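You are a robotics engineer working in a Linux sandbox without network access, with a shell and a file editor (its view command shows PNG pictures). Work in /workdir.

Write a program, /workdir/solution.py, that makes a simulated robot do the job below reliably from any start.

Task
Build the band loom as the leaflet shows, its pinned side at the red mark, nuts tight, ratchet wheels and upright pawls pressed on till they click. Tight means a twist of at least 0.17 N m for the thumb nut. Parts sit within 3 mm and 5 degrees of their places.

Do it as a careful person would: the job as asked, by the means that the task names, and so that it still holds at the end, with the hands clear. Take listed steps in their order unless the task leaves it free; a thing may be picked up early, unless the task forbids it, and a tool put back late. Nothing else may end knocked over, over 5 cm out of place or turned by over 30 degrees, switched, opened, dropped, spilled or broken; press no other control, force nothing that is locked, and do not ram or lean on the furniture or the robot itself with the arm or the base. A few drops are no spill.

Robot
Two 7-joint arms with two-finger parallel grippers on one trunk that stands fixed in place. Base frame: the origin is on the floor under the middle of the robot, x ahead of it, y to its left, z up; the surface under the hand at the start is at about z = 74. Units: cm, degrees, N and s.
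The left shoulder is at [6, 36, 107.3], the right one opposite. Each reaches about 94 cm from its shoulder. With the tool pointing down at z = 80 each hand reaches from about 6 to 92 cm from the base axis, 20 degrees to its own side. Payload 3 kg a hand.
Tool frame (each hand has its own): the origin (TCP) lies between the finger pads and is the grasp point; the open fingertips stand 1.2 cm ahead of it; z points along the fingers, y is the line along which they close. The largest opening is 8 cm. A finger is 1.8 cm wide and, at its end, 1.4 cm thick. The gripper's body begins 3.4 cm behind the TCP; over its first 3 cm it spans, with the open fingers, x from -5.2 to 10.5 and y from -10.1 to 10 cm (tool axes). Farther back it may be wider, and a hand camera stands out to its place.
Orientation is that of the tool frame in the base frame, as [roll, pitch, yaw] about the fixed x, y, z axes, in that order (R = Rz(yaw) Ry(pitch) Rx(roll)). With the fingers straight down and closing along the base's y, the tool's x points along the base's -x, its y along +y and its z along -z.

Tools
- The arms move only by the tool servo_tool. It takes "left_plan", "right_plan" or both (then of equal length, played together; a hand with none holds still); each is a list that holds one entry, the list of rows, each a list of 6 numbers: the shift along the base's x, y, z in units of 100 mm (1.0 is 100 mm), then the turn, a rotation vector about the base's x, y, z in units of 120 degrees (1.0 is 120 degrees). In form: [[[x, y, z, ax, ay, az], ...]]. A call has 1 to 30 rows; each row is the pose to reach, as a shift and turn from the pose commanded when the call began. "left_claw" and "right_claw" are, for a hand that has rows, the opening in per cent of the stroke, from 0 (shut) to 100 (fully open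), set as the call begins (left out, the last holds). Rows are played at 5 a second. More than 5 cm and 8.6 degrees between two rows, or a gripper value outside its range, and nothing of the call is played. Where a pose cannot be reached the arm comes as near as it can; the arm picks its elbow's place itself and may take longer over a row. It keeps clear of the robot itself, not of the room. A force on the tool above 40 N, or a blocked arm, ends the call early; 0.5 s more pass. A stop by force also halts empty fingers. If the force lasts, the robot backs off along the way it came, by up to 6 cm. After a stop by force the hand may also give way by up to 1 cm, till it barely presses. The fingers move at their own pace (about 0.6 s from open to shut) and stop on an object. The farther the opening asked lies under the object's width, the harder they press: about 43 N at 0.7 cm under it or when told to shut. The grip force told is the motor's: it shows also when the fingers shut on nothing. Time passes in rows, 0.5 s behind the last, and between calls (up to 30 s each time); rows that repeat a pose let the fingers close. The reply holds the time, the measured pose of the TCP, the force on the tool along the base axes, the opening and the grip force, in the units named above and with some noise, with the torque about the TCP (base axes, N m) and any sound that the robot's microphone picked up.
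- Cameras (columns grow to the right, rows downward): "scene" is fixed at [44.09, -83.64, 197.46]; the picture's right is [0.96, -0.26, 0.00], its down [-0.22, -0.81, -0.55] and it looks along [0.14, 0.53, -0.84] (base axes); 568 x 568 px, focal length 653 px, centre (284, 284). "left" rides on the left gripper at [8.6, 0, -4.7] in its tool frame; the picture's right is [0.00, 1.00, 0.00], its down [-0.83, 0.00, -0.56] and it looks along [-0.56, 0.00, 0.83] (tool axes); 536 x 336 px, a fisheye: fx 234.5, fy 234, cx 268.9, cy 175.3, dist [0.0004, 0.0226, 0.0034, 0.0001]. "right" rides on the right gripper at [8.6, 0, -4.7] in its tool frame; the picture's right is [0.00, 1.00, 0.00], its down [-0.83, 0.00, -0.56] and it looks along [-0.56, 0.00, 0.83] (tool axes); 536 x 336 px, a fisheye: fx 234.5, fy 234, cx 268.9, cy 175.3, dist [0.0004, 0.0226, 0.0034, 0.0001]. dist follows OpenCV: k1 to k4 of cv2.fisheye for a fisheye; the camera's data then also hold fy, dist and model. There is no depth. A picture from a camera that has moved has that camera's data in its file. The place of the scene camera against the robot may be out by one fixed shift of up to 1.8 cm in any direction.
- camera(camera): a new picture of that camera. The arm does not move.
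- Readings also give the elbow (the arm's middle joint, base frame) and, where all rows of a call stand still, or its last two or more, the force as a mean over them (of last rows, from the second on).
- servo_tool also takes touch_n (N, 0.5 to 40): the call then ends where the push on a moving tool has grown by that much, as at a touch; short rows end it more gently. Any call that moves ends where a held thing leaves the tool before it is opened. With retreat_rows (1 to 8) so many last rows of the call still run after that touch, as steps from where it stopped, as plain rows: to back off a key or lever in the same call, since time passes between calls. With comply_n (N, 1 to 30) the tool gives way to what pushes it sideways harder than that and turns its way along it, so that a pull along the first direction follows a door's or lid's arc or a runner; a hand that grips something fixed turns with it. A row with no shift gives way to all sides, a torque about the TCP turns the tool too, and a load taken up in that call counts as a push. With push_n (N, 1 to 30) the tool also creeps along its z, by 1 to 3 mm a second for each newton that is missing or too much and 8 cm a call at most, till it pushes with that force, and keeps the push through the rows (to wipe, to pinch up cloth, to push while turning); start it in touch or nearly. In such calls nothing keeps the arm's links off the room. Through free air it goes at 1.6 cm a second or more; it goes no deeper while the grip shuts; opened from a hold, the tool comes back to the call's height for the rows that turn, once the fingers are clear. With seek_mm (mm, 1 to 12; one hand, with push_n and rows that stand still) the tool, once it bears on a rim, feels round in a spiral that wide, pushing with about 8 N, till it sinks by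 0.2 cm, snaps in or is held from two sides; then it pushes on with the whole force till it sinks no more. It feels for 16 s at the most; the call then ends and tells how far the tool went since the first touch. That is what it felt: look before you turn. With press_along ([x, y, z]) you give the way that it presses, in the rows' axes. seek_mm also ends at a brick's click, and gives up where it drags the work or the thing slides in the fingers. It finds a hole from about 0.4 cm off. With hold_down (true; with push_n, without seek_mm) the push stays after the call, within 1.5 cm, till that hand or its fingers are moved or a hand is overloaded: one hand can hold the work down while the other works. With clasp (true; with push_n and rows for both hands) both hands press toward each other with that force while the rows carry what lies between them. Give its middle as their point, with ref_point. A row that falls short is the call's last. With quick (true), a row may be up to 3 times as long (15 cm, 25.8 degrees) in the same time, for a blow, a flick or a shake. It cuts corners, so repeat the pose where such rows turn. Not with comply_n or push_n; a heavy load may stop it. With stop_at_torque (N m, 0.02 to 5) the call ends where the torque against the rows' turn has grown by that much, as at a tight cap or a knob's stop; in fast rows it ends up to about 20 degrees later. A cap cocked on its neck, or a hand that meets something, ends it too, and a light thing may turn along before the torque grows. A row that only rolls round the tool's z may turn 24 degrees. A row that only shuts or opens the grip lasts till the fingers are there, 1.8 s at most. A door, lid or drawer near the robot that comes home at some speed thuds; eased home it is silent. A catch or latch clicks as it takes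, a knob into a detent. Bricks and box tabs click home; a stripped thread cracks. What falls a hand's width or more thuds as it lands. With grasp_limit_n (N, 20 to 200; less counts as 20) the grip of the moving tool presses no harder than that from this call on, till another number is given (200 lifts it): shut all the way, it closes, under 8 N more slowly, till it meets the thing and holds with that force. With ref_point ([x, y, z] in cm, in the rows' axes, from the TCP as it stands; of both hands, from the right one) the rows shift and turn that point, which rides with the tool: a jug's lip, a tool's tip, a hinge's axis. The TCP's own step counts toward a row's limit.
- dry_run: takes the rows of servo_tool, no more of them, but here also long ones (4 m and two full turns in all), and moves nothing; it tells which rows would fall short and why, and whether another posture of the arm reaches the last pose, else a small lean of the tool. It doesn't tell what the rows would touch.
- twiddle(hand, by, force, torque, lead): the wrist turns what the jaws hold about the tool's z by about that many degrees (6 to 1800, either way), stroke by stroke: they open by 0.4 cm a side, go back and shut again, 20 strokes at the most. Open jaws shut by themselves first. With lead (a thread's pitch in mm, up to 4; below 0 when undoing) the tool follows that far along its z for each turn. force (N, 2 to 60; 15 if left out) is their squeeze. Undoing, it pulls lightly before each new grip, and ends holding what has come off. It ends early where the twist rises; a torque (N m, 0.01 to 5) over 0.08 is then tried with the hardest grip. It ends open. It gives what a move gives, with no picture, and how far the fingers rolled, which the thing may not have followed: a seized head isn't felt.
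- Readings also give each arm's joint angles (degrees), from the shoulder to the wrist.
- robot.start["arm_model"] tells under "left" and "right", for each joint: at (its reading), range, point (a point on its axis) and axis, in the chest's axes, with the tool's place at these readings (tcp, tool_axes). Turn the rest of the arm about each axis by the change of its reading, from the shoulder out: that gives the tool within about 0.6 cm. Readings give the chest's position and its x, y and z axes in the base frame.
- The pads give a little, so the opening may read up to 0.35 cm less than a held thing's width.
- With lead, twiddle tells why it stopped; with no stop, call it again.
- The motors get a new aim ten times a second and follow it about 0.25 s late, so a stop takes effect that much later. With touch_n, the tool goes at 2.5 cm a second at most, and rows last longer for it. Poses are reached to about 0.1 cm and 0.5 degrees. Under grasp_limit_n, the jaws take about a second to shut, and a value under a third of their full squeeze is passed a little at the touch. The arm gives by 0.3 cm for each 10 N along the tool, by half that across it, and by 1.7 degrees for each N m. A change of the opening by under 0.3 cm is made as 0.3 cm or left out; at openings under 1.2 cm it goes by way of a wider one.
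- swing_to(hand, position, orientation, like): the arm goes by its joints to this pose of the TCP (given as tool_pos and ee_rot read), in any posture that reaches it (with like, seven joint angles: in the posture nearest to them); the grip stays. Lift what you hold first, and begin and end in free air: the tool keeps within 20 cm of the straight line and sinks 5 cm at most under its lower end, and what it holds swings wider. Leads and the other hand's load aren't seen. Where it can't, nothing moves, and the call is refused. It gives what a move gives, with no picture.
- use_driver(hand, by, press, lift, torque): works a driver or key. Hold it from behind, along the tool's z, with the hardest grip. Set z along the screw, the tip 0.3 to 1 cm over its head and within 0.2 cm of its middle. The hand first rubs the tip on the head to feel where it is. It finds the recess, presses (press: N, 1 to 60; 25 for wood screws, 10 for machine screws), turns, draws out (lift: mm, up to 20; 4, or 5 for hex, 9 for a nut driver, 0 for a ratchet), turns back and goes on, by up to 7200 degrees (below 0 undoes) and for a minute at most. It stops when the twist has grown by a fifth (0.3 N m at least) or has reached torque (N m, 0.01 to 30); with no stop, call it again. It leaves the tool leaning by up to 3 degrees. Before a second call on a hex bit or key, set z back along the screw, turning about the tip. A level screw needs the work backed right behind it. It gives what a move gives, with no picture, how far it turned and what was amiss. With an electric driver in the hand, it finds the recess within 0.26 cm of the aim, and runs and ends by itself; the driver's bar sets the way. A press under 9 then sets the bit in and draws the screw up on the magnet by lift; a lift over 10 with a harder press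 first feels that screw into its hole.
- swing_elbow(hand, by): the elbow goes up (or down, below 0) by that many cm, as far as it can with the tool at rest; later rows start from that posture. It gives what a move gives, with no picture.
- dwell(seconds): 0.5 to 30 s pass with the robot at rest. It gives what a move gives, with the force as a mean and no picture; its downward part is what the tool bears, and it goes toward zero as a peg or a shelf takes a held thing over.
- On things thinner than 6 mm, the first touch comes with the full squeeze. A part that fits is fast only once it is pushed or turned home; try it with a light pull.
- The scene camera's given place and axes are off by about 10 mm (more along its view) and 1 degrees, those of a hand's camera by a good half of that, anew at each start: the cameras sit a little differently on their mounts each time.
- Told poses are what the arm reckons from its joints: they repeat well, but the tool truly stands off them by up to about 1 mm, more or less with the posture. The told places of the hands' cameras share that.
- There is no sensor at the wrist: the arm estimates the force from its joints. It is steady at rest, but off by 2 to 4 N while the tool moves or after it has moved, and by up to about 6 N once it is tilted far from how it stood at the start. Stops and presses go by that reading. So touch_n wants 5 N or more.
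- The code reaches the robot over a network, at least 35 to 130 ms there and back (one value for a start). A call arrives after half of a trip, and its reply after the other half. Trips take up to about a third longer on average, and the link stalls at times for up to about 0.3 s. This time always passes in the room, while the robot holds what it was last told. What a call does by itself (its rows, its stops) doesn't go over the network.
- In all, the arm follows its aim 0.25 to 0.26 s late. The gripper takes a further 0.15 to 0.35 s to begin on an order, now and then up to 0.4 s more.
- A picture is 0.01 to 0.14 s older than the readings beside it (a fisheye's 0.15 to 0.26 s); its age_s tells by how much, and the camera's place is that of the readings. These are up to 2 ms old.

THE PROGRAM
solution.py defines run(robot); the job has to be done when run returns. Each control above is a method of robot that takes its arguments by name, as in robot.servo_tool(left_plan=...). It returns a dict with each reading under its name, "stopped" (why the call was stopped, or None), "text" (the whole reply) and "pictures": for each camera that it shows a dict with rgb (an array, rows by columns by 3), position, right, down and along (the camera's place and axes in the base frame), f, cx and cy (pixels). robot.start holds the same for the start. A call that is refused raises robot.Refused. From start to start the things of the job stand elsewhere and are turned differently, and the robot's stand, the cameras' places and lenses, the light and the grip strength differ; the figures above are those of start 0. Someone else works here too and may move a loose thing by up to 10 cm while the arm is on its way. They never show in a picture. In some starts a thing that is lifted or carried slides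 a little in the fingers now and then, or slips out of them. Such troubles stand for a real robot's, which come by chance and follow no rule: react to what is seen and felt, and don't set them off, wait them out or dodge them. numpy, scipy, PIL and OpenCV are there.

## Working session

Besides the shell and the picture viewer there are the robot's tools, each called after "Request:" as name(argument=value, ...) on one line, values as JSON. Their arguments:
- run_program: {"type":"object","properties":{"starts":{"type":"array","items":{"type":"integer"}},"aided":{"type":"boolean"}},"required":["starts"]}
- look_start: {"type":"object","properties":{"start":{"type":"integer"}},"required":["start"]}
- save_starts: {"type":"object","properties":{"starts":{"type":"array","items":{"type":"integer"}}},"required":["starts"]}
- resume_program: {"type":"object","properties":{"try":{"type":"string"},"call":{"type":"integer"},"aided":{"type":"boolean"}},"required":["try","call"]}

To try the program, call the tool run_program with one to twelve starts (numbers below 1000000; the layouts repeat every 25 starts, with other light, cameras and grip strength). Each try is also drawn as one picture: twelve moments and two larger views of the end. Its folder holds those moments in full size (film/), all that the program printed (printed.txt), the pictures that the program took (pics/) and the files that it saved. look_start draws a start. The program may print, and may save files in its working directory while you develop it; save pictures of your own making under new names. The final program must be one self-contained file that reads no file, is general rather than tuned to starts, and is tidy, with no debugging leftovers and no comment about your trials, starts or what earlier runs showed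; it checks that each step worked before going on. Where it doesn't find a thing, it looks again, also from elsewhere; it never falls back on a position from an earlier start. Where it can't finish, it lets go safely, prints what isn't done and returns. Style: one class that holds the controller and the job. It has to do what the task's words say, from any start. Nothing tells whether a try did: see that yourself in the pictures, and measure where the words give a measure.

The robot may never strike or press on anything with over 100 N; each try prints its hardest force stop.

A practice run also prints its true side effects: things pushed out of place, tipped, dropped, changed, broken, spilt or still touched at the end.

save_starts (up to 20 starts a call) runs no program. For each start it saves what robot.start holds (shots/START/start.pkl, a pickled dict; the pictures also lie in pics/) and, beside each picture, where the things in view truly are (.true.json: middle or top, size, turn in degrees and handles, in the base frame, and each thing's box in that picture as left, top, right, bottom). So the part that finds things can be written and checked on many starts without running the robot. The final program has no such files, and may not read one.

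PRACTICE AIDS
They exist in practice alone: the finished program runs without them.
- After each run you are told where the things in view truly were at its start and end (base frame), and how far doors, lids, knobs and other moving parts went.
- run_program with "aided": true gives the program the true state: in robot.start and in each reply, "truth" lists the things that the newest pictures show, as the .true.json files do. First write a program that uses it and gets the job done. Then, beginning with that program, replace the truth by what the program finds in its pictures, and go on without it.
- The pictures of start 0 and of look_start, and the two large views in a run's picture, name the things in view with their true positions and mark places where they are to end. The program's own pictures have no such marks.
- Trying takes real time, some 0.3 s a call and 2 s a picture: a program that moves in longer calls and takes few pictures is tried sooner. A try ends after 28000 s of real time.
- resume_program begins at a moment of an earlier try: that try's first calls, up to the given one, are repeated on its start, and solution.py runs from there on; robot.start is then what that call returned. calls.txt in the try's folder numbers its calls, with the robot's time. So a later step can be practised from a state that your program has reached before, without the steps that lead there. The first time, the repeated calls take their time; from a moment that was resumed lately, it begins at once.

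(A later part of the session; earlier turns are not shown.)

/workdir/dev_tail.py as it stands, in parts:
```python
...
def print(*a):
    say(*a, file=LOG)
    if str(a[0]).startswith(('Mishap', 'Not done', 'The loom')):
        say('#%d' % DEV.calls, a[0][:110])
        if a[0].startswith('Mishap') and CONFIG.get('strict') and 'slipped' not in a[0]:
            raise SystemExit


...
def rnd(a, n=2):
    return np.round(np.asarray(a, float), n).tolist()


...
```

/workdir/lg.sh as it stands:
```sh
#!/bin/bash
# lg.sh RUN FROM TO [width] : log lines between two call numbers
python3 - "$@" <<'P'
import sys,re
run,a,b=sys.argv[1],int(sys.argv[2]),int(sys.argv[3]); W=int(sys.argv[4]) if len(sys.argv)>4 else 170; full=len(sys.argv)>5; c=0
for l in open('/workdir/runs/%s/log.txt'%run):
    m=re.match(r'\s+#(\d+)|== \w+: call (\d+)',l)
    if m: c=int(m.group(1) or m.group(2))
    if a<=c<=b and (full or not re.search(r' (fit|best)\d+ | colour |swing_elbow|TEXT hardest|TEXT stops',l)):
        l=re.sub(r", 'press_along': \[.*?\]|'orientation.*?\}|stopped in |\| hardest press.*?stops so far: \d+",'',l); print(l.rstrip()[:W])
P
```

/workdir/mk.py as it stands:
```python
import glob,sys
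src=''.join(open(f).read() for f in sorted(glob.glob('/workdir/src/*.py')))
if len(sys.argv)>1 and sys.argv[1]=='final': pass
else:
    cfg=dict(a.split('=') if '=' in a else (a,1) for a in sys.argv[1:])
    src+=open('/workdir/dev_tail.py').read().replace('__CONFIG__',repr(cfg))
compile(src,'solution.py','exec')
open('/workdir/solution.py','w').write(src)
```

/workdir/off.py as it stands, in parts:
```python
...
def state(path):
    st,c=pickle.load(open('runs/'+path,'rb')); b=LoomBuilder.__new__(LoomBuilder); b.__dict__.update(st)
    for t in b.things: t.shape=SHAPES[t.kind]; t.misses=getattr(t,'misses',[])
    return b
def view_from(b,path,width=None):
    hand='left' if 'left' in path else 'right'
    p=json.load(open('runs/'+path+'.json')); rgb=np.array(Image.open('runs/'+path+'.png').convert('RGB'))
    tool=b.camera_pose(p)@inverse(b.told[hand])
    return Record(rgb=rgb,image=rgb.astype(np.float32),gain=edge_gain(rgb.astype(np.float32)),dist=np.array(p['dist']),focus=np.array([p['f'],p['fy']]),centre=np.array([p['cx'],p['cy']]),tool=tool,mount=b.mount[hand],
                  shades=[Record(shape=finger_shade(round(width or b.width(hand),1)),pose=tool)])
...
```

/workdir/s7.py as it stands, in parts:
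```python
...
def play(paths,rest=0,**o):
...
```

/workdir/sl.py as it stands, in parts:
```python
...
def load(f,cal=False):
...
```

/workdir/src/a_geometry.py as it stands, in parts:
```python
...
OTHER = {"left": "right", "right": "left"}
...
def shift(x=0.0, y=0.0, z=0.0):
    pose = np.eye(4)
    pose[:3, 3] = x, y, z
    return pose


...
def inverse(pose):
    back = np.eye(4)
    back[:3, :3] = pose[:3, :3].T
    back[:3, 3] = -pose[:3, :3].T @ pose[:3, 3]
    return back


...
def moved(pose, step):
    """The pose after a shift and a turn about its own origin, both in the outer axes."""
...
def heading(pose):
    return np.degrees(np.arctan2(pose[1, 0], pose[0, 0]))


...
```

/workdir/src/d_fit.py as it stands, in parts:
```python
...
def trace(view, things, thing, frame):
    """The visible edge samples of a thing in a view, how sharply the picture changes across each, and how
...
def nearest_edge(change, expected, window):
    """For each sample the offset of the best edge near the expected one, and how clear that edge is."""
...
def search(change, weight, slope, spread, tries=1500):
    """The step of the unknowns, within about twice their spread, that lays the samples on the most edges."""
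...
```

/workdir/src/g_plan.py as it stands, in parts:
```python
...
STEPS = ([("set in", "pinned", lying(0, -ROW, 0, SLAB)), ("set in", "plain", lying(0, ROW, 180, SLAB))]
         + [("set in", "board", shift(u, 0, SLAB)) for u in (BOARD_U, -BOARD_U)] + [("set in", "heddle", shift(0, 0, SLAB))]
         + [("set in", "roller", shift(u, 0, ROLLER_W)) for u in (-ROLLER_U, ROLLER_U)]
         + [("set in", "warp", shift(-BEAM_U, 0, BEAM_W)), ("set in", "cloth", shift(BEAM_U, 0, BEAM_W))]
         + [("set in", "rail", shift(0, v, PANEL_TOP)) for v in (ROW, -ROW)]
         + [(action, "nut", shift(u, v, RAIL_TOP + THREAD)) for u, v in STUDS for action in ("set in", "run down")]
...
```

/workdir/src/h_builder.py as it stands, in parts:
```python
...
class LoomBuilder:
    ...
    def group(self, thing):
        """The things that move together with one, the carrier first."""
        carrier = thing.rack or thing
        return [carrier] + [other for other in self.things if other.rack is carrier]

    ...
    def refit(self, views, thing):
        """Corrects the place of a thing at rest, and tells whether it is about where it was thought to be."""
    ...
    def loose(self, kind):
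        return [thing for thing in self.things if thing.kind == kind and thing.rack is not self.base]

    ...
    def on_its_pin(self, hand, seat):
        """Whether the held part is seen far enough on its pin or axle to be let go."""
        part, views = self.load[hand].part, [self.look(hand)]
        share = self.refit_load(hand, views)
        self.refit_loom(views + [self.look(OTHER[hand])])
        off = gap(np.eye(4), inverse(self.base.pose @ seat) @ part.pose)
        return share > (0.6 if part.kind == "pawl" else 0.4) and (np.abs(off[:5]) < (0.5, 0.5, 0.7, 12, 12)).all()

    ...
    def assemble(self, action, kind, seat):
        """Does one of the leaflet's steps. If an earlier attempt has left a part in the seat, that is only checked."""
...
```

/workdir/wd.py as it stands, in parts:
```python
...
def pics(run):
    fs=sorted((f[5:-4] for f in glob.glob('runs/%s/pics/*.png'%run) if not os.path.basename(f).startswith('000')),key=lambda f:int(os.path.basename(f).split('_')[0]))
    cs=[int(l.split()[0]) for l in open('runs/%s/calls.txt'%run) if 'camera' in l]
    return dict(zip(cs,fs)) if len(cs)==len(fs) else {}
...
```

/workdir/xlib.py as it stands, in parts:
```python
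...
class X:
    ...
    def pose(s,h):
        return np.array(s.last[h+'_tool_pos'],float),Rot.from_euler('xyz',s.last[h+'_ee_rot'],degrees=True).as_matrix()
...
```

```bash
cd /workdir && cut -c1-900 runs/043_start316/log.txt | head -50
```

```text
== 09: call 369 t=712 cpu=0
   step set in rail
   pick rail left at [75.0, 66.0, 75.5] z[0.0, 0.0, -1.0] w1.5 cost 0.9 -> [64.7, -6.0, 84.6]
   #376 best0 of 1 (rail) share 0.78 n288 step [-0.33, 0.26, 0.02, -0.0, -0.01, 0.04]
   #376 colour rail 0.68 n503
   #378 lined up in 1: miss [-0.04, -0.03, -0.0, -0.1, -0.01, 0.04] aim [0.0, 0.0, 0.0]
before [{'name': 'loom base', 'centre': [60.0, -6.0, 80.5], 'size': [33.0, 14.0, 13.0], 'yaw': -90.0, 'tilt': 0, 'foot_top_z': [74.0, 87.0]}, {'name': 'top rail', 'centre': [74.9, 60.0, 74.6], 'size': [32.4, 1.5, 1.2], 'yaw': 0.0, 'tilt': 0, 'foot_top_z': [74.0, 75.2]}, {'name': 'top rail', 'centre': [65.4, 66.3, 74.6], 'size': [32.4, 1.5, 1.2], 'yaw': 0.0, 'tilt': 0, 'foot_top_z': [74.0, 75.2]}] [74.71, 66.29, 78.52] [179.9, 0.0, -180.0] [0.01, -0.1, -0.14]
after [{'name': 'loom base', 'centre': [60.0, -6.0, 80.5], 'size': [33.0, 14.0, 13.0], 'yaw': -90.0, 'tilt': 0, 'foot_top_z': [74.0, 87.0]}, {'name': 'top rail', 'centre': [74.9, 60.0, 74.6], 'size': [32.4, 1.5, 1.2], 'yaw': 0.0, 'tilt': 0, 'foot_top_z': [74.0, 75.2]}, {'name': 'top rail', 'centre': [65.4, 66.3, 74.6], 'size': [32.4, 1.5, 1.2], 'yaw': 0.0, 'tilt': 0, 'foot_top_z': [74.0, 75.2]}] [74.7, 66.27, 75.47] [179.9, 0.0, -180.0] [-0.04, -0.07, -0.02]
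   #380 closed True w1.43 grip 32 off [0.03, 0.02, -0.04] q[-15, 62, -12, 68, 14, 50, -30]
   #385 held rail [-0.01, 0.01, 0.04, 0.0, 0.04, -0.06] share 0.86
   #385 fit1 base share 0.93 n336 step [0.05, 0.04, 0.0, -0.02, 0.01, -0.07]
   #388 held rail [-0.01, -0.01, -0.0, -0.01, 0.39, 0.05] share 0.91
   #391 lined up in 3: miss [0.01, -0.02, -0.02, -0.18, -0.07, 0.11] aim [-0.02, -0.0, -0.02]
before [{'name': 'loom base', 'centre': [60.0, -6.0, 80.5], 'size': [33.0, 14.0, 13.0], 'yaw': -90.0, 'tilt': 0, 'foot_top_z': [74.0, 87.0]}, {'name': 'top rail', 'centre': [74.9, 60.0, 74.6], 'size': [32.4, 1.5, 1.2], 'yaw': 0.0, 'tilt': 0, 'foot_top_z': [74.0, 75.2]}, {'name': 'top rail', 'centre': [64.7, 0.3, 88.3], 'size': [32.4, 1.5, 1.2], 'yaw': -90.0, 'tilt': 0, 'foot_top_z': [87.7, 89.0]}] [64.67, -9.07, 89.24] [179.9, 0.2, 89.6] [-0.04, -0.15, 0.11]
   #392 servo_tool {'touch_n': 7} stop=stopped in row 14 (left hand): the force on the tool changed by as muc l p[64.67, -9.08, 86.6] F[0.3, 0.4, 1.7] w1.43
after [{'name': 'loom base', 'centre': [60.0, -6.0, 80.5], 'size': [33.0, 14.0, 13.0], 'yaw': -90.0, 'tilt': 0, 'foot_top_z': [74.0, 87.0]}, {'name': 'top rail', 'centre': [74.9, 60.0, 74.6], 'size': [32.4, 1.5, 1.2], 'yaw': 0.0, 'tilt': 0, 'foot_top_z': [74.0, 75.2]}, {'name': 'top rail', 'centre': [64.7, 0.2, 86.7], 'size': [32.4, 1.5, 1.2], 'yaw': -90.0, 'tilt': 6, 'foot_top_z': [84.4, 89.0]}] [64.67, -9.08, 86.6] [179.9, 0.4, 89.6] [0.05, 0.0, 0.06]
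model rail [64.69, -6.07, 85.1] rpy [0.1, 0.0, -90.4] base [59.98, -6.05, 74.11] rpy [0.2, 0.0, -90.3]
   #395 TEXT the left tool went since the first touch: [-0.2, -0.15, -0.14]
after [{'name': 'loom base', 'centre': [60.0, -6.0, 80.5], 'size': [33.0, 14.0, 13.0], 'yaw': -90.0, 'tilt': 0, 'foot_top_z': [74.0, 87.0]}, {'name': 'top rail', 'centre': [74.9, 60.0, 74.6], 'size': [32.4, 1.5, 1.2], 'yaw': 0.0, 'tilt': 0, 'foot_top_z': [74.0, 75.2]}, {'name': 'top rail', 'centre': [64.8, 0.0, 86.7], 'size': [32.4, 1.5, 1.2], 'yaw': -91.0, 'tilt': 6, 'foot_top_z': [84.4, 89.0]}] [64.5, -9.23, 86.46] [179.4, 0.5, 88.3] [-0.08, -0.04, 0.07]
model rail [64.6, -6.23, 84.95] rpy [0.6, -0.1, -91.7] base [59.98, -6.05, 74.11] rpy [0.2, 0.0, -90.3]
   #401 held rail [0.18, 0.0, -0.13, 0.01, 6.76, 0.02] SLID share 0.84
   #401 fit2 base share 0.96 n281 step [0.01, -0.01, -0.02, -0.01, 0.0, -0.07]
   #404 held rail [0.83, 0.01, -0.21, 0.0, 3.66, 0.11] SLID share 0.81
FAILED
Traceback (most recent call last):
  File "solution.py", line 2321, in run
    exec(open('/workdir/' + CONFIG['script']).read(), globals() | {'b': b})
    ~~~~^^^^^^^^^^^^^^^^^^^^^^^^^^^^^^^^^^^^^^^^^^^^^^^^^^^^^^^^^^^^^^^^^^^
  File "<string>", line 18, in <module>
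  File "solution.py", line 2228, in assemble
    super().assemble(action, kind, seat)
    ~~~~~~~~~~~~~~~~^^^^^^^^^^^^^^^^^^^^
  File "solution.py", line 2074, in assemble
    work(kind, seat)
    ~~~~^^^^^^^^^^^^
  File "solution.py", line 1885, in set_in
    self.insert(hand, seat)
    ~~~~~~~~~~~^^^^^^^^^^^^
  File "solution.py", line 1845, in insert
    raise RuntimeError("the %s has slid in the fingers" % part.kind)
RuntimeError: the rail has slid in the fingers
== fail: call 404 t=784 cpu=6
```

```bash
cd /workdir && ./lg.sh 042_start316 0 80 200 full; python3 - <<'E'
from wd import *
b=state('042_start316/ck_site.pkl')
print([(t.kind,rnd(t.pose[:3,3],1),rnd(heading(t.pose),0)) for t in b.things if t.kind in('rail','base')])
m=pics('042_start316'); print([c for c in m if c<80 or 369<c<380])
ims=[cv2.imread('runs/'+m[c]+'.png') for c in m if 24<c<70 or 369<c<380]
ims+=[ims[0]*0]*(-len(ims)%3)
cv2.imwrite('v/t.png',np.vstack([np.hstack(ims[i:i+3]) for i in range(0,len(ims),3)]))
E
```

```text
   #22 fit0 base share 0.86 n999 step [0.3, 0.14, -0.09, -0.05, 0.07, -0.34]
   #22 fit1 base share 0.94 n1073 step [0.05, 0.08, -0.07, 0.03, -0.04, -0.03]
== site: call 22 t=24 cpu=32
   pick rail left at [62.1, -5.0, 75.5] z[0.0, -0.0, -1.0] w1.5 cost 0.7 -> [72.0, 66.0, 74.0]
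   #30 best2 of 1 (rail) share 0.93 n344 step [-0.01, -0.08, -0.08, -0.03, -0.01, 0.01]
   #30 colour rail 0.88 n547
   #32 lined up in 1: miss [-0.06, -0.01, 0.02, -0.07, 0.08, -0.02] aim [0.0, 0.0, 0.0]
   #34 closed True w1.43 grip 33 off [0.01, -0.0, -0.05] q[33, 51, 3, 88, -4, 39, -46]
   #39 held rail [-0.03, -0.03, -0.01, 0.0, 0.08, 0.06] share 0.97
   pick rail left at [55.5, -7.4, 75.5] z[-0.0, 0.0, -1.0] w1.5 cost 0.7 -> [75.0, 60.0, 74.0]
   #44 swing_elbow {'hand': 'left', 'by': 20} stop=- l p[71.96, 66.02, 79.73] F[0.7, 1.1, 1.5] w2.62
   #50 best3 of 1 (rail) share 0.94 n347 step [-0.04, -0.08, -0.09, -0.05, 0.01, 0.03]
   #50 colour rail 0.88 n519
   #52 lined up in 1: miss [-0.04, 0.0, -0.03, -0.13, 0.23, 0.27] aim [0.0, 0.0, 0.0]
   #54 closed True w1.43 grip 33 off [0.01, -0.03, -0.01] q[29, 47, 12, 98, -16, 35, -42]
   #59 held rail [-0.0, -0.0, -0.06, 0.0, 0.2, 0.21] share 0.98
   pick nut right at [55.1, -26.5, 75.5] z[-0.0, -0.0, -1.0] w2.4 cost 0.7 -> [57.0, -39.0, 74.0]
   #67 best4 of 1 (nut) share 0.92 n60 step [-0.05, 0.28, -0.02, 0.01, -0.01, 0.34]
   #67 colour nut 0.93 n122
   #69 lined up in 1: miss [-0.0, -0.02, -0.02, -0.04, 0.13, 0.21] aim [0.0, 0.0, 0.0]
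   #71 closed True w2.42 grip 32 off [0.0, -0.01, -0.02] q[1, 29, 7, 134, -13, 16, -39]
   #75 held nut [-0.11, 0.04, -0.02, 0.01, 0.48, 0.11] share 0.97
   #77 servo_tool {'touch_n': 6} stop=row 7 (right hand): the force on the tool changed by as muc r p[56.98, -39.14, 75.42] F[-0.3, -0.4, 1.4] w2.39
[('base', [83.3, -5.0, 74.0], -91.0), ('rail', [62.1, -5.0, 74.0], 95.0), ('rail', [55.5, -7.4, 74.0], 86.0)]
[4, 6, 9, 11, 15, 17, 20, 22, 27, 30, 39, 47, 50, 59, 67, 75, 373, 376]
```

View /workdir/v/t.png

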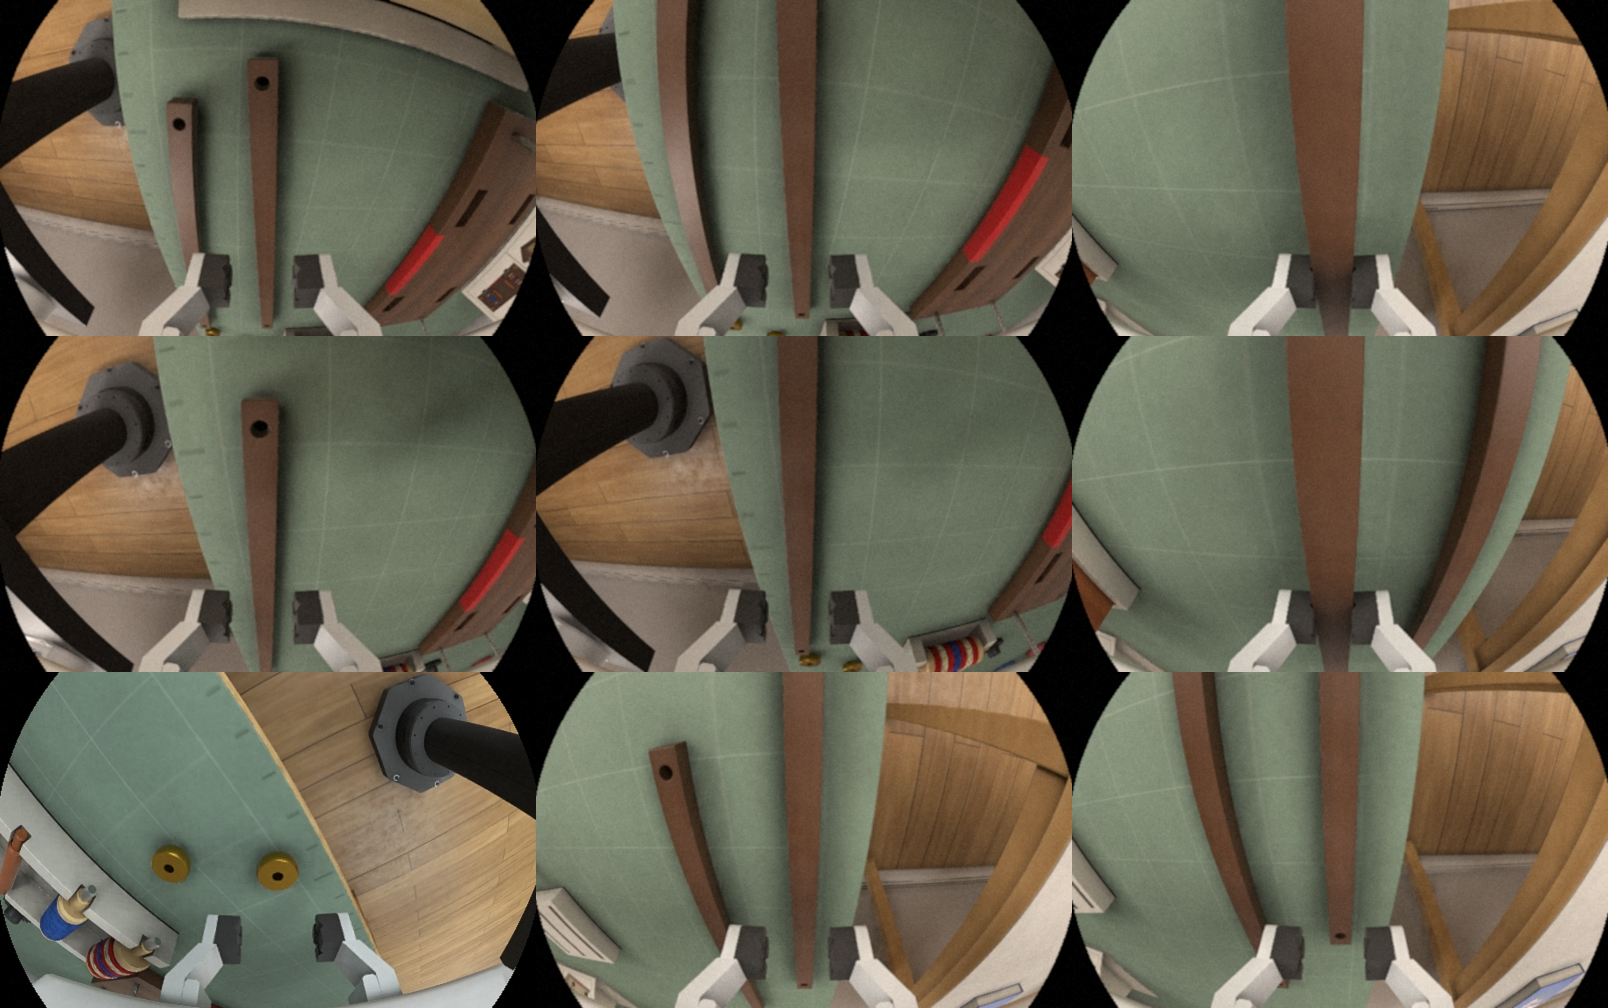

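```bash
cd /workdir && grep -n '"rail"' src/b_shapes.py; cat src/a_geometry.py | head -30; cat src/f_arms.py; cat dev.py ed.py
```

```text
222:            "cloth": beam_shape(1.5, ["blue"]), "rail": rail_shape(), "nut": nut_shape(),
"""Builds the band loom of the leaflet with a two-armed robot.

Lengths are cm, forces N, angles degrees. A pose is a 4 x 4 matrix. The loom's frame lies on the
table under the middle of the base: u runs along it, v across it away from the red mark, w up.
"""
from contextlib import suppress
from functools import lru_cache
from itertools import islice, product
from types import SimpleNamespace as Record

import cv2
import numpy as np
from scipy.spatial import cKDTree
from scipy.spatial.transform import Rotation

HANDS = ("left", "right")
OTHER = {"left": "right", "right": "left"}
TABLE = 74.0
UP = np.array([0.0, 0.0, 1.0])


# ---------------------------------------------------------------- poses

def shift(x=0.0, y=0.0, z=0.0):
    pose = np.eye(4)
    pose[:3, 3] = x, y, z
    return pose


def turn(x=0.0, y=0.0, z=0.0):

# ---------------------------------------------------------------- arms

SHOULDER = {"left": np.array([6.0, 36.0, 107.3]), "right": np.array([6.0, -36.0, 107.3])}
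SPIN_RANGE = {"left": (-209.0, 119.0), "right": (-119.0, 209.0)}
UPPER_ARM, FOREARM, STRETCH = 32.66, 39.27, 71.6


def arm_of(hand, tool):
    """The arm that holds a tool pose with its elbow up: the way from the shoulder to the wrist and its length, the
    forearm's axis, how far the wrist bends down, and how far the last joint is turned from where the camera faces the forearm."""
    along = tool[:3, 2]
    flange = forearm = tool[:3, 3] - 20.7 * along - SHOULDER[hand]
    for _ in range(2):
        out = unit(forearm - (forearm @ along) * along)
        centre = flange - 8.8 * out
        length = np.sqrt(centre @ centre)
        way = centre / length
        slope = np.arccos(min(1.0, (FOREARM ** 2 + length ** 2 - UPPER_ARM ** 2) / (2 * FOREARM * length)))
        dip = min(slope + np.radians(12), 0.65 * np.arccos(way @ along))
        forearm = way * np.cos(dip) - unit(UP - way[2] * way) * np.sin(dip)
    middle = sum(SPIN_RANGE[hand]) / 2
    return Record(way=way, length=length, forearm=forearm, bend=np.degrees(np.arccos(way @ along) - slope),
                  spin=middle + wrap(np.degrees(np.arctan2(-out @ tool[:3, 1], -out @ tool[:3, 0])) - middle))


def bearing(hand, point):
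    """The heading from the shoulder to a point."""
    return np.degrees(np.arctan2(point[1] - SHOULDER[hand][1], point[0] - SHOULDER[hand][0]))


def nearer_hand(point):
    return "left" if point[1] > 0 else "right"


def points_ahead(tool):
    return tool[0, 2] > 0.88


def reaches(hand, tool, spare=0.0, spare_spin=8.0):
    arm, (low, high) = arm_of(hand, tool), SPIN_RANGE[hand]
    return arm.length < STRETCH - spare and low + spare_spin < arm.spin < high - spare_spin


def within_reach(hand, tool):
    """The pose drawn in toward the shoulder as far as the arm's length demands."""
    for _ in range(3):
        arm = arm_of(hand, tool)
        if arm.length > STRETCH - 0.3:
            tool = moved(tool, -unit(arm.way * (1, 1, 0)) * (arm.length - STRETCH + 0.3))
    return tool


def stretch_of(hand, start, end, pace=4.5, twist=7.5):
    """Poses from start to end in even steps. A long turn goes the way round that the last joint allows."""
    def rolled(roll, count):
        step = gap(start, end @ turn(z=-roll))
        return [moved(start, step * share) @ turn(z=roll * share) for share in np.arange(1, count + 1) / count]

    def strain(roll):
        spins = [arm_of(hand, tool).spin for tool in [start] + rolled(roll, 12)]
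        return np.abs(np.diff(spins)).max()

    roll = 0.0
    if not points_ahead(start) and not points_ahead(end) and np.linalg.norm(gap(start, end)[3:]) > 20:
        quaternion = Rotation.from_matrix(start[:3, :3].T @ end[:3, :3]).as_quat()
        short = wrap(2 * np.degrees(np.arctan2(quaternion[2], quaternion[3])))
        roll = min((short, short - np.copysign(360, short)), key=lambda roll: max(strain(roll), 100))
    step = gap(start, end @ turn(z=-roll))
    return rolled(roll, int(max(1, np.ceil(np.linalg.norm(step[:3]) / pace), np.ceil(np.hypot(np.linalg.norm(step[3:]), roll) / twist))))
import glob, json, pickle, sys, os
import numpy as np, cv2
def lib(parts='abcd'):
    g={}
    src=''.join(open(f).read() for f in sorted(glob.glob('/workdir/src/*.py')) if os.path.basename(f)[0] in parts)
    exec(compile(src,'lib','exec'),g); return g
class Edit:
    def __init__(s,p): s.p='/workdir/'+p; s.t=open(s.p).read()
    def __enter__(s): return s
    def __exit__(s,e,*a):
        if e is None: open(s.p,'w').write(s.t)
    def sub(s,a,b):
        assert s.t.count(a)==1,(s.t.count(a),a)
        s.t=s.t.replace(a,b)
    def between(s,a,b,new):
        assert s.t.count(a)==1,(s.t.count(a),a)
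        i=s.t.index(a); j=s.t.index(b,i+1) if b else len(s.t); s.t=s.t[:i]+new+s.t[j:]
```

```bash
cd /workdir && cat > re_.py <<'E'
from wd import *
def ends_share(views, things, part):
    traces=[t for t in (trace(v,things,part,part.pose) for v in views) if t]
    weight=np.concatenate([t.weight*t.by_thing[:,0]**2 for t in traces])
    found,clear=nearest_edge(np.vstack([t.change for t in traces]),0*weight,1.5)
    return (np.abs(found)<1)*clear@weight/weight.sum(), weight.sum()
for s in (300,301,303,307,309,311,314,316,318,320,322):
    run='042_start%d'%s; m=pics(run)
    for k in (9,10):
        st,c=pickle.load(open('runs/%s/ck_%02d.pkl'%(run,k),'rb')); b=state(run+'/ck_%02d.pkl'%k)
        cs=[x for x in m if x>c][:2]; vs=[view_from(b,m[x],2.6) for x in cs]
        rail=min(b.loose('rail'),key=lambda t:abs((inverse(t.pose)@vs[1].tool)[1,3])); p0=rail.pose.copy(); out=[]
        for d in (0,1.2,-1.2,3,-3,6,-6):
            rail.pose=p0@shift(x=d); ok=b.refit(vs,rail); e=ends_share(vs,b.things,rail)
            out.append('%s%.2f(%.1f)'%('' if ok else '!',e[0],(inverse(p0)@rail.pose)[0,3]))
            if d==0: w=e[1]
        print(s,k,'u%.1f'%(inverse(vs[1].tool)@p0)[0,3],'w%.0f'%w,*out)
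E
python3 re_.py
```

```text
300 9 u2.9 w9025 0.99(-0.1) 0.25(1.5) 0.44(-0.7) 0.07(3.2) 0.06(-3.5) 0.12(6.1) 0.05(-5.6)
300 10 u2.9 w4688 0.99(-0.1) 0.25(0.8) 0.11(-0.6) 0.08(2.9) 0.09(-2.7) 0.09(6.2) 0.07(-5.8)
301 9 u3.0 w3990 1.00(-0.0) 0.15(0.3) 0.51(-0.5) 0.03(3.0) 0.05(-3.1) 0.03(5.5) 0.07(-5.9)
301 10 u-3.0 w11891 1.00(0.2) 0.36(0.8) 0.33(-1.1) 0.20(2.6) 0.09(-3.1) 0.05(5.8) 0.14(-6.1)
303 9 u-6.5 w13741 0.96(0.0) 0.29(1.0) 0.41(-0.8) 0.10(2.7) 0.45(-2.7) 0.10(5.6) 0.29(-5.9)
303 10 u-3.0 w8143 1.00(0.0) 0.43(0.6) 0.45(-0.5) 0.09(2.8) 0.15(-2.8) 0.05(6.0) 0.34(-6.0)
307 9 u3.0 w5348 0.99(0.0) 0.14(0.9) 0.61(-0.5) 0.07(2.7) 0.09(-2.9) 0.03(6.0) 0.06(-6.0)
307 10 u3.0 w3316 1.00(-0.0) 0.23(1.6) 1.00(-0.0) 0.08(2.9) 0.06(-2.6) 0.09(5.9) 0.06(-5.9)
309 9 u-3.0 w7051 0.92(0.1) 0.52(0.6) 0.40(-0.7) 0.16(3.1) 0.21(-3.3) 0.16(6.0) 0.25(-6.2)
309 10 u3.0 w9087 0.98(0.3) 0.98(0.3) 0.29(-0.4) 0.05(2.8) 0.08(-2.9) 0.06(5.8) 0.06(-5.5)
311 9 u2.9 w5769 1.00(-0.0) 1.00(-0.0) 1.00(-0.0) 0.04(2.9) 0.07(-2.7) 0.02(5.9) 0.04(-6.0)
311 10 u3.0 w5781 1.00(-0.1) 0.15(0.9) 1.00(-0.1) 0.05(3.0) 0.07(-2.7) 0.05(5.9) 0.07(-6.3)
314 9 u3.0 w5125 1.00(0.0) 0.18(0.8) 0.38(-0.7) 0.15(3.0) 0.12(-3.0) 0.16(5.8) 0.13(-6.5)
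314 10 u3.0 w4996 1.00(-0.0) 0.23(1.6) 1.00(-0.0) 0.19(3.1) 0.17(-2.7) 0.13(5.7) 0.10(-6.1)
316 9 u3.0 w5519 0.09(0.4) 0.08(1.3) 0.19(-1.0) 0.12(2.9) 0.10(-3.0) 0.10(5.8) 1.00(-6.5)
316 10 u3.0 w5613 0.99(-0.1) 0.29(0.7) 0.60(-0.8) 0.12(2.7) 0.13(-3.0) 0.06(6.0) 0.08(-5.9)
318 9 u3.0 w6523 1.00(0.0) 0.15(0.8) 0.25(-0.6) 0.05(2.9) 0.09(-2.8) 0.10(6.2) 0.06(-5.6)
318 10 u-3.0 w10150 0.96(0.1) 0.44(0.7) 0.41(-0.7) 0.15(2.5) 0.09(-2.5) 0.08(5.7) 0.26(-5.8)
320 9 u3.0 w4957 1.00(0.0) 0.28(0.8) 0.68(-0.6) 0.05(2.9) 0.08(-3.3) 0.05(5.7) 0.06(-5.7)
320 10 u-3.0 w8304 1.00(0.1) 0.45(0.7) 0.23(-1.5) 0.17(2.3) 0.08(-2.8) 0.06(5.9) 0.08(-6.0)
322 9 u-3.0 w11118 0.84(-0.1) 0.31(1.4) 0.26(-0.9) 0.12(2.7) 0.08(-2.8) 0.11(6.0) 0.15(-6.2)
322 10 u-3.0 w11297 0.37(-0.3) 0.28(0.7) 0.89(-0.7) 0.09(2.6) 0.18(-3.0) 0.13(6.0) 0.06(-5.7)
```

```bash
cd /workdir && ./lg.sh 042_start300 880 960 190 | grep -v "lined up\|swing_to" ; echo; ./lg.sh 042_start314 905 930 190 | grep -v "lined up\|swing_to"
```

```text
   #881 closed True w1.70 grip 37 off [-0.03, -0.01, -0.05] q[5, 31, 6, 131, -10, 18, -62]
   #892 closed True w1.43 grip 37 off [0.01, 0.02, -0.02] q[19, 36, 11, 98, -9, 46, -54]
   #894 held pawl [0.03, 0.05, -0.02, 0.0, -0.13, -0.79] share 0.93
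   #898 servo_tool {'touch_n': 7} stop=row 8 (left hand): the force on the tool changed by as much l p[52.8, -2.89, 79.97] F[1.1, 2.4, -0.7] w1.70
   #899 TEXT heard: snap
   seated pawl off [-0.08, 0.02, -0.15, 0.09, 0.35, -0.26]
   #907 sits pawl True
== 28: call 915 t=1809 cpu=108
   step press on pawl
   pick pawl left at [65.7, 31.9, 75.5] z[0.0, -0.0, -1.0] w1.8 cost 1.0 -> [54.3, -16.6, 80.6]
   #922 closed True w1.70 grip 37 off [-0.06, 0.03, 0.0] q[-2, 38, 5, 114, -7, 26, -134]
   #933 closed True w1.43 grip 37 off [0.03, 0.03, -0.05] q[11, 28, 7, 112, -5, 39, -66]
   #935 held pawl [0.04, 0.05, 0.0, -0.0, -0.02, -0.1] share 0.89
   #937 servo_tool {'touch_n': 7} stop=row 8 (left hand): the force on the tool changed by as much l p[52.62, -16.48, 79.94] F[1.6, 3.1, -1.0] w1.70
   #941 held pawl [-0.01, 0.02, -0.11, -0.01, 0.06, -0.75] share 0.95
   #943 on pin True [-0.07, 0.03, 0.16, -0.19, 0.02, 0.8]
   seated pawl off [-0.07, 0.03, 0.16, -0.19, 0.02, 0.8]
   #948 servo_tool {'touch_n': 6} stop=row 6 (left hand): the force on the tool changed by as much l p[51.84, -16.6, 80.49] F[0.8, 2.5, -0.8] w0.00
   #950 TEXT heard: snap
   #957 sits pawl True

   #911 closed True w1.43 grip 41 off [0.01, -0.07, -0.02] q[14, 32, 11, 106, -8, 42, -59]
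   #913 held pawl [-0.03, 0.01, 0.02, 0.0, 0.14, -0.59] share 0.93
   #919 held pawl [0.05, -0.02, -0.26, -0.0, -0.03, -0.02] share 0.94
   #921 on pin True [-0.02, 0.04, 0.03, 0.06, 0.02, -0.09]
   seated pawl off [-0.02, 0.04, 0.03, 0.06, 0.02, -0.09]
   #923 TEXT heard: thud
   #926 servo_tool {'touch_n': 6} stop=row 7 (left hand): the force on the tool changed by as much l p[51.88, -9.14, 80.33] F[-3.5, 1.4, -1.0] w0.00
```

```bash
cd /workdir && cat > ps.py <<'E'
import re,glob
for f in sorted(glob.glob('runs/0[34]*_start*/log.txt')):
    if int(f[5:8])<36: continue
    kind=None; out=[]; grip=None
    for l in open(f):
        m=re.match(r'\s+step (press on|\w+ ?\w*) (\w+)',l)
        if m: kind=m.group(2) if m.group(1)=='press on' else None; last=None; first=True
        if not kind: continue
        m=re.search(r'closed True w(1\.[67]\d|2\.\d+) grip (\d+)',l)
        if m: grip=m.group(2)
        m=re.match(r'\s+#(\d+) lined up',l)
        if m: last=int(m.group(1)); seek=0
        if 'since the first touch' in l: seek=1
        m=re.match(r'\s+#(\d+) TEXT.*snap',l)
        if m: out.append('%s g%s +%d%s'%(kind[0],grip,int(m.group(1))-last-1-seek,'s'*seek))
    if out: print(f[5:-8],' | '.join(out))
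E
python3 ps.py
cat > s8.py <<'E'
def push(self,hand,seat,depths):
    start, way = self.aim[hand], -(self.base.pose @ seat)[:3, 2]
    for d in np.arange(0.3,3.1,0.3):
        ok=self.play({hand:[moved(start,way*d)]*4})
        print('push %.1f'%d,self.readings[hand+'_tool_pos'],self.readings[hand+'_force'],self.readings[OTHER[hand]+'_tool_pos'],self.readings[OTHER[hand]+'_force'],self.clicked)
        if not ok: break
    self.play({hand:[start]*3})
    self.on_its_pin(hand,seat)
    raise SystemExit
b.__class__.push=push
b.assemble(*STEPS[28])
E
python3 mk.py from=042_start300/ck_28.pkl script=s8.py
```

```text
037_start26 w g24 +1s | w g24 +1s | p g24 +1 | p g24 +1
038_start100 w g27 +1s | w g27 +1 | p g27 +1 | p g27 +1
038_start101 w g37 +1s | w g37 +1s | p g37 +2 | p g37 +2
038_start103 w g38 +1s | w g38 +1s | p g38 +1 | p g38 +1
038_start105 w g38 +1s | w g38 +1s | p g38 +2 | p g38 +2s
038_start106 w g38 +2s | w g38 +1 | p g38 +1 | p g38 +1
038_start107 w g36 +1s | w g36 +1s | p g36 +1 | p g36 +2
038_start116 w g42 +1s | w g42 +2 | p g42 +1 | p g42 +1
038_start117 w g29 +2s | w g29 +1s | p g29 +1 | p g30 +1
038_start118 w g42 +2s | w g42 +2
038_start119 w g33 +1s | w g33 +1 | p g32 +1 | p g33 +1
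038_start120 w g25 +1s
038_start121 w g45 +1s | w g45 +1s | p g45 +1 | p g45 +2
040_start202 w g44 +2s | w g44 +2 | p g44 +1 | p g44 +1
040_start204 w g32 +1s | w g31 +2s | p g30 +1 | p g31 +2
040_start208 w g37 +1s | w g37 +1s | p g37 +2 | p g37 +2
040_start209 w g31 +1 | w g31 +2s | p g31 +1 | p g32 +1
040_start210 w g31 +1s | w g32 +1s | p g32 +2 | p g32 +2
040_start212 w g38 +1s | w g37 +1s | p g38 +1 | p g37 +1
040_start213 w g32 +2s | w g32 +1 | p g32 +1 | p g32 +1
040_start214 w g25 +1s | w g25 +2s
040_start215 w g32 +2s | w g32 +1s | p g32 +2 | p g32 +2
040_start223 w g31 +1s | w g31 +2s | p g31 +2 | p g31 +1
040_start224 w g35 +1s | w g34 +2s | p g35 +1 | p g35 +1
041_start214 p g25 +1 | p g25 +1
042_start300 w g37 +1s | w g37 +1 | p g37 +1 | p g37 +13
042_start301 w g26 +1s
042_start303 w g33 +1s | w g33 +2s | p g33 +1 | p g33 +1
042_start307 w g36 +2s | w g36 +1 | p g36 +1 | p g36 +2
042_start309 w g30 +2s | w g30 +1 | p g30 +1 | p g30 +1
042_start311 w g30 +1s | w g30 +1s | p g30 +2 | p g30 +1
042_start314 w g41 +1 | w g41 +1s | p g41 +1
042_start318 w g42 +1s | w g42 +2s | p g41 +2 | p g42 +2
042_start320 w g31 +2s | w g31 +1s | p g31 +2 | p g31 +1
042_start322 w g43 +1s | w g43 +1 | p g44 +2 | p g43 +2
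```

Request:
resume_program(try="042_start300", call=915)

```text
start 300: the program ran to its end; ended at 1874 s after 37 calls; force stops 1, the hardest at 42 N; side effects: wr loom rail0 is still touched; wr loom pawl1 is still touched; picture: runs/044_start300/film.png
truly, at the start (base frame, cm): loom base middle [72.5, -10.0, 80.5], turned -90.0 degrees; pinned side panel middle [72.3, 11.2, 79.3], turned -1.0 degrees; plain side panel middle [72.4, 17.8, 79.3], turned 179.0 degrees; end board middle [77.9, 38.6, 76.9], turned -91.0 degrees; end board middle [77.8, 33.9, 76.9], turned -91.0 degrees; rigid heddle middle [77.7, 28.9, 82.2], turned -91.0 degrees; warp beam middle [70.6, -32.0, 76.9], turned -98.0 degrees; guide roller middle [69.6, -44.0, 76.9], turned -98.0 degrees; top rail middle [54.9, -3.0, 74.6], turned -89.0 degrees; cloth beam middle [69.8, -38.0, 76.9], turned -98.0 degrees; guide roller middle [68.9, -49.0, 76.9], turned -98.0 degrees; top rail middle [61.4, -9.1, 74.6], turned -86.0 degrees; ratchet wheel middle [86.9, -21.6, 75.1], turned -8.0 degrees; pawl middle [56.0, 25.8, 74.6], turned 6.0 degrees; ratchet wheel middle [88.0, -45.1, 75.1], turned -48.0 degrees; pawl middle [67.1, 33.0, 74.6], turned -54.0 degrees
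truly, at the end (base frame, cm): loom base middle [60.4, -9.9, 80.5], turned -91.0 degrees; pinned side panel middle [55.1, -9.8, 79.5], turned -91.0 degrees; plain side panel middle [65.1, -10.1, 79.5], turned 89.0 degrees; end board middle [60.1, -22.1, 78.5], turned 89.0 degrees; rigid heddle middle [60.4, -9.9, 83.8], turned -91.0 degrees; warp beam middle [60.0, -0.1, 83.7], turned -92.0 degrees; guide roller middle [60.4, -14.7, 83.9], turned -92.0 degrees; top rail middle [65.1, -10.0, 85.1], turned -92.0 degrees; cloth beam middle [59.6, -19.8, 83.7], turned -91.0 degrees; guide roller middle [60.6, -5.1, 83.9], turned 88.0 degrees; top rail middle [55.6, -9.8, 85.1], turned -92.0 degrees; ratchet wheel middle [53.9, 0.1, 83.7], turned 88.0 degrees; pawl middle [54.5, -3.0, 81.9], turned -91.0 degrees; ratchet wheel middle [53.4, -19.6, 83.7], turned 89.0 degrees; pawl middle [54.1, -16.6, 81.9], turned -91.0 degrees; thumb nut middle [55.3, -24.8, 86.3], turned -152.0 degrees
```

```bash
cd /workdir && grep -v "fit[0-9]\|colour" runs/044_start300/log.txt | cut -c1-170 | tail -22; grep -n "def pawl_shape" -A14 src/b_shapes.py; grep -n "def wheel_shape" -A10 src/b_shapes.py;  grep -n "PIN_U\b.*=" src/b_shapes.py
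```

```text
   #920 lined up in 1: miss [0.04, -0.03, 0.02, -0.09, -0.07, -0.17] aim [0.0, 0.0, 0.0]
   #922 closed True w1.70 grip 37 off [-0.07, 0.02, 0.01] q[-2, 39, 5, 114, -7, 27, -134]
   #925 swing_to {'hand': 'left', 'position': [74.0, 14.0, 104.0], 'orientation': [180, -90, 0], 'like': [51, 23, -31, 115, -149, 45, -11]} stop=- l p[74.02, 13.98, 103.9
   #929 best1 of 1 (base) share 0.77 n965 step [0.0, 0.07, -0.09, 0.11, 0.04, -0.18]
   #931 lined up in 1: miss [-0.01, 0.02, 0.01, 0.46, -0.24, 0.02] aim [0.0, 0.0, 0.0]
   #933 closed True w1.43 grip 37 off [0.0, 0.05, -0.04] q[11, 28, 7, 112, -5, 39, -66]
   #935 held pawl [0.01, 0.04, -0.03, -0.02, -0.28, 0.25] share 0.92
   #936 lined up in 1: miss [0.02, -0.01, 0.0, -0.2, -0.04, -0.02] aim [0.0, 0.0, 0.0]
push 0.3 [52.68, -16.48, 79.9] [-9.1, 5.2, 1.5] [64.5, -16.38, 85.96] [1.8, -1.6, -1.2] False
push 0.6 [52.84, -16.54, 79.9] [-12.8, 6.6, 2.0] [64.63, -16.39, 85.96] [6.0, -0.7, -0.6] False
push 0.9 [52.94, -16.59, 79.9] [-14.2, 7.2, 3.0] [64.75, -16.41, 85.94] [8.8, -1.2, 0.4] False
push 1.2 [53.04, -16.63, 79.87] [-19.0, 9.8, 3.5] [64.81, -16.44, 85.96] [11.8, -1.3, -0.7] False
   #942 TEXT heard: snap
push 1.5 [53.27, -16.66, 79.86] [-22.1, 11.7, 5.2] [64.89, -16.46, 85.96] [14.4, -0.9, -0.6] True
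push 1.8 [53.49, -16.69, 79.83] [-24.2, 10.2, 4.9] [64.93, -16.48, 85.96] [15.6, -1.0, -0.5] True
push 2.1 [53.58, -16.77, 79.82] [-27.1, 9.7, 5.9] [65.04, -16.56, 85.99] [19.8, -1.8, -0.9] True
push 2.4 [53.71, -16.81, 79.83] [-31.1, 10.1, 7.2] [65.13, -16.61, 86.02] [22.2, -1.8, -1.2] True
push 2.7 [53.81, -16.91, 79.83] [-30.9, 7.9, 6.9] [65.22, -16.64, 86.08] [23.8, -2.6, 0.0] True
   #947 servo_tool {} stop=stopped in row 3 (left hand): the force on the tool passed its limit a l p[53.82, -16.95, 79.83] F[-0.8, 4.7, 0.9] w1.70
push 3.0 [53.82, -16.95, 79.83] [-0.8, 4.7, 0.9] [65.29, -16.75, 85.95] [3.0, -1.3, -1.0] True
   #950 held pawl [0.03, 0.04, -0.2, -0.02, -0.27, 0.02] share 0.91
   #952 on pin True [-0.08, -0.06, -0.06, 0.33, 0.33, -0.24]
191:def pawl_shape():
192-    wide, narrow, length = 0.9, 0.45, 3.2
193-    slope = np.degrees(np.arcsin((wide - narrow) / length))
194-    solids = [block(around(length * s, wide + (narrow - wide) * s), wide + (narrow - wide) * s, (0, 1.2), "red", 2)
195-              for s in np.linspace(0, 1, 8)]
196-    extra = []
197-    for w, side in ((0, -1), (1.2, 1)):
198-        extra += [rim(np.array([0, 0, w]), wide, 2, side, 0.12, arc=(90 - slope, 270 + slope)),
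199-                  rim(np.array([length, 0, w]), narrow, 2, side, 0.12, arc=(slope - 90, 90 - slope)),
200-                  rim(np.array([0, 0, w]), 0.25, 2, side, 0.12, -1)]
201-        for s in (-1, 1):
202-            out = np.array([np.sin(np.radians(slope)), s * np.cos(np.radians(slope)), 0])
203-            extra.append(line((0, 0, w) + wide * out, (length, 0, w) + narrow * out, out, (0, 0, side), 0.12))
204-    shape = make_shape(solids, extra, 0.12, plain=range(8))
205-    shape.round = [0, 7]
183:def wheel_shape():
184-    corners = [radius * turn(z=middle + angle)[:3, 0] for middle in np.arange(0, 360, 22.5)
185-               for radius, angle in ((2.15, -10.0), (2.43, -2.7), (2.43, 2.7), (2.15, 10.0))]
186-    teeth = [line(a + w * UP, b + w * UP, np.cross(b - a, UP), side * UP, 0.15)
187-             for a, b in zip(corners, corners[1:] + corners[:1]) for w, side in ((0, -1), (0.8, 1))]
188-    return make_shape([block(2.15, 2.15, (0, 0.8), "black", 2), block(1.16, 1.16, (0.8, 2.3), "black", 2)], teeth, 0.15, plain=(0,))
189-
190-
191-def pawl_shape():
192-    wide, narrow, length = 0.9, 0.45, 3.2
193-    slope = np.degrees(np.arcsin((wide - narrow) / length))
122:BOARD_U, BEAM_U, ROLLER_U, PIN_U = 12.2, 9.8, 4.8, 6.8
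```

```bash
cd /workdir && grep -n "hardest press" runs/042_start301/log.txt | head -3 | cut -c1-200; ./lg.sh 042_start301 835 1010 180 | grep -v "lined up\|swing_to"
```

```text
410:   #855 TEXT hardest press of base, trunk or arm so far: 41 N | stops so far: 4
412:   #856 TEXT hardest press of base, trunk or arm so far: 41 N | stops so far: 4
417:   #872 TEXT hardest press of base, trunk or arm so far: 41 N | stops so far: 4
== 26: call 835 t=1707 cpu=117
   step press on wheel
   pick wheel right at [91.6, -15.0, 76.6] z[0.57, 0.14, -0.81] w2.4 cost 7.4 -> [78.0, 0.0, 74.0]
   #843 servo_tool {} stop=row 2 (right hand): the arm was blocked (forearm on somethi r p[89.6, -15.35, 81.38] F[-0.5, -1.3, 0.8] w4.97
   #844 servo_tool {} stop=row 3 (right hand): the arm was blocked (forearm on somethi r p[89.91, -15.32, 81.31] F[-0.9, -1.6, 1.3] w4.97
   #845 servo_tool {} stop=row 3 (right hand): the arm was blocked (forearm on somethi r p[90.28, -15.39, 80.84] F[-0.6, -0.4, 1.9] w4.97
   #846 servo_tool {} stop=row 3 (right hand): the arm was blocked (forearm on somethi r p[90.42, -15.37, 80.24] F[-1.2, -0.3, 1.6] w4.97
   #850 closed False w4.99 grip 0 off [-2.54, -0.72, 3.53] q[4, 68, 12, 63, -27, 13, -164]
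   FIND PART wheel [91.77, -14.91, 73.96] rpy [0.0, -0.0, 3.0]
   #871 fallen wheel share 0.63 from [89.83, -15.73, 73.98] rpy [-1.1, -0.5, -89.5] to [89.66, -15.52, 74.03] rpy [0.0, 0.0, -93.9]
   pick wheel right at [89.4, -15.7, 76.6] z[0.48, 0.42, -0.77] w2.4 cost 4.6 -> [75.0, 0.0, 74.0]
   #880 closed True w2.27 grip 26 off [0.0, -0.02, -0.01] q[18, 76, -10, 51, 61, 26, 108]
   #884 held wheel [-0.14, -0.02, -0.03, 0.39, -0.16, -0.59] share 0.73
   pick wheel left at [75.0, 0.0, 76.2] z[0.0, -0.0, -1.0] w2.4 cost 1.9 -> [53.9, -10.0, 83.7]
   #899 closed True w2.31 grip 26 off [0.11, -0.02, -0.0] q[19, 70, 15, 52, -17, 58, -11]
   #911 closed True w1.43 grip 26 off [-0.01, -0.09, -0.11] q[28, 32, -2, 105, 2, 42, -61]
   #913 held wheel [0.53, -0.03, -0.26, 0.59, -6.83, -9.92] SLID share 0.36
   #918 servo_tool {'touch_n': 7} stop=row 5 (left hand): the force on the tool changed by as much l p[50.09, -9.87, 82.9] F[-3.7, -2.7, 3.2] w2.24
   #919 servo_tool {'seek_mm': 3, 'push_n': 12} stop=row 3 (left hand): it sank and bears again, or is held from l p[51.45, -9.99, 82.93] F[-3.7, -2.9, 3.6] w2.24
   #919 TEXT the left tool went since the first touch: [1.34, -0.09, 0.06]  | row 3 (left hand): it sank and bears again, or is held from two sides; the commanded pose is now the m
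   #923 held wheel [-0.41, -0.09, 2.44, -1.89, -5.36, 11.47] SLID share 0.58
   #925 on pin False [-0.21, -0.44, -1.93, -4.63, -1.27, -11.45]
Mishap: the wheel is not on its pin.
== rec925: call 925 t=1902 cpu=155
   #935 held wheel [-1.37, -0.11, -0.13, -2.79, -6.16, 10.08] SLID share 0.24
   FIND AGAIN base
   found base moved [0.2, 0.0, -0.0, 0.0, 0.2, 0.0]
== 26: call 943 t=1952 cpu=165
   step press on wheel
   pick wheel right at [75.0, 0.0, 76.2] z[-0.0, 0.0, -1.0] w2.4 cost 2.0 -> [54.3, -10.5, 83.7]
   FIND PART wheel [75.0, 0.0, 74.0] rpy [0.0, 0.0, 135.0]
   #973 fallen wheel share 0.50 from [76.62, -0.19, 76.14] rpy [128.5, 46.8, -109.2] to [75.67, 0.96, 76.31] rpy [180.0, -0.0, 29.8]
   pick wheel left at [75.7, 1.0, 76.9] z[0.0, -0.0, -1.0] w4.7 cost 3.3 -> [60.0, 0.8, 100.1]
   #982 closed True w4.64 grip 26 off [-0.03, 0.02, -0.01] q[21, 68, 10, 54, -11, 57, -117]
   TAKE OVER wheel [60.0, 0.84, 100.07] rpy [-95.0, -0.0, 180.0]
   #987 held wheel [-0.05, -0.02, -0.11, -0.07, -0.03, 0.14] share 0.89
   #998 closed False w5.04 grip 0 off [0.36, -4.56, 0.3] q[6, 21, 6, 119, 94, 76, 37]
Mishap: the wheel could not be taken over.
== rec999: call 999 t=2072 cpu=178
Mishap: there is no place to leave the wheel.
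== rec1000: call 1000 t=2078 cpu=178
Mishap: there is no place to leave the wheel.
== rec1000: call 1000 t=2078 cpu=178
Mishap: there is no place to leave the wheel.
== rec1000: call 1000 t=2078 cpu=179
Mishap: there is no place to leave the wheel.
Mishap: there is no place to leave the wheel.
Mishap: there is no place to leave the wheel.
Not done: press on wheel, press on pawl, press on pawl.
== end: call 1000 t=2078 cpu=179
```

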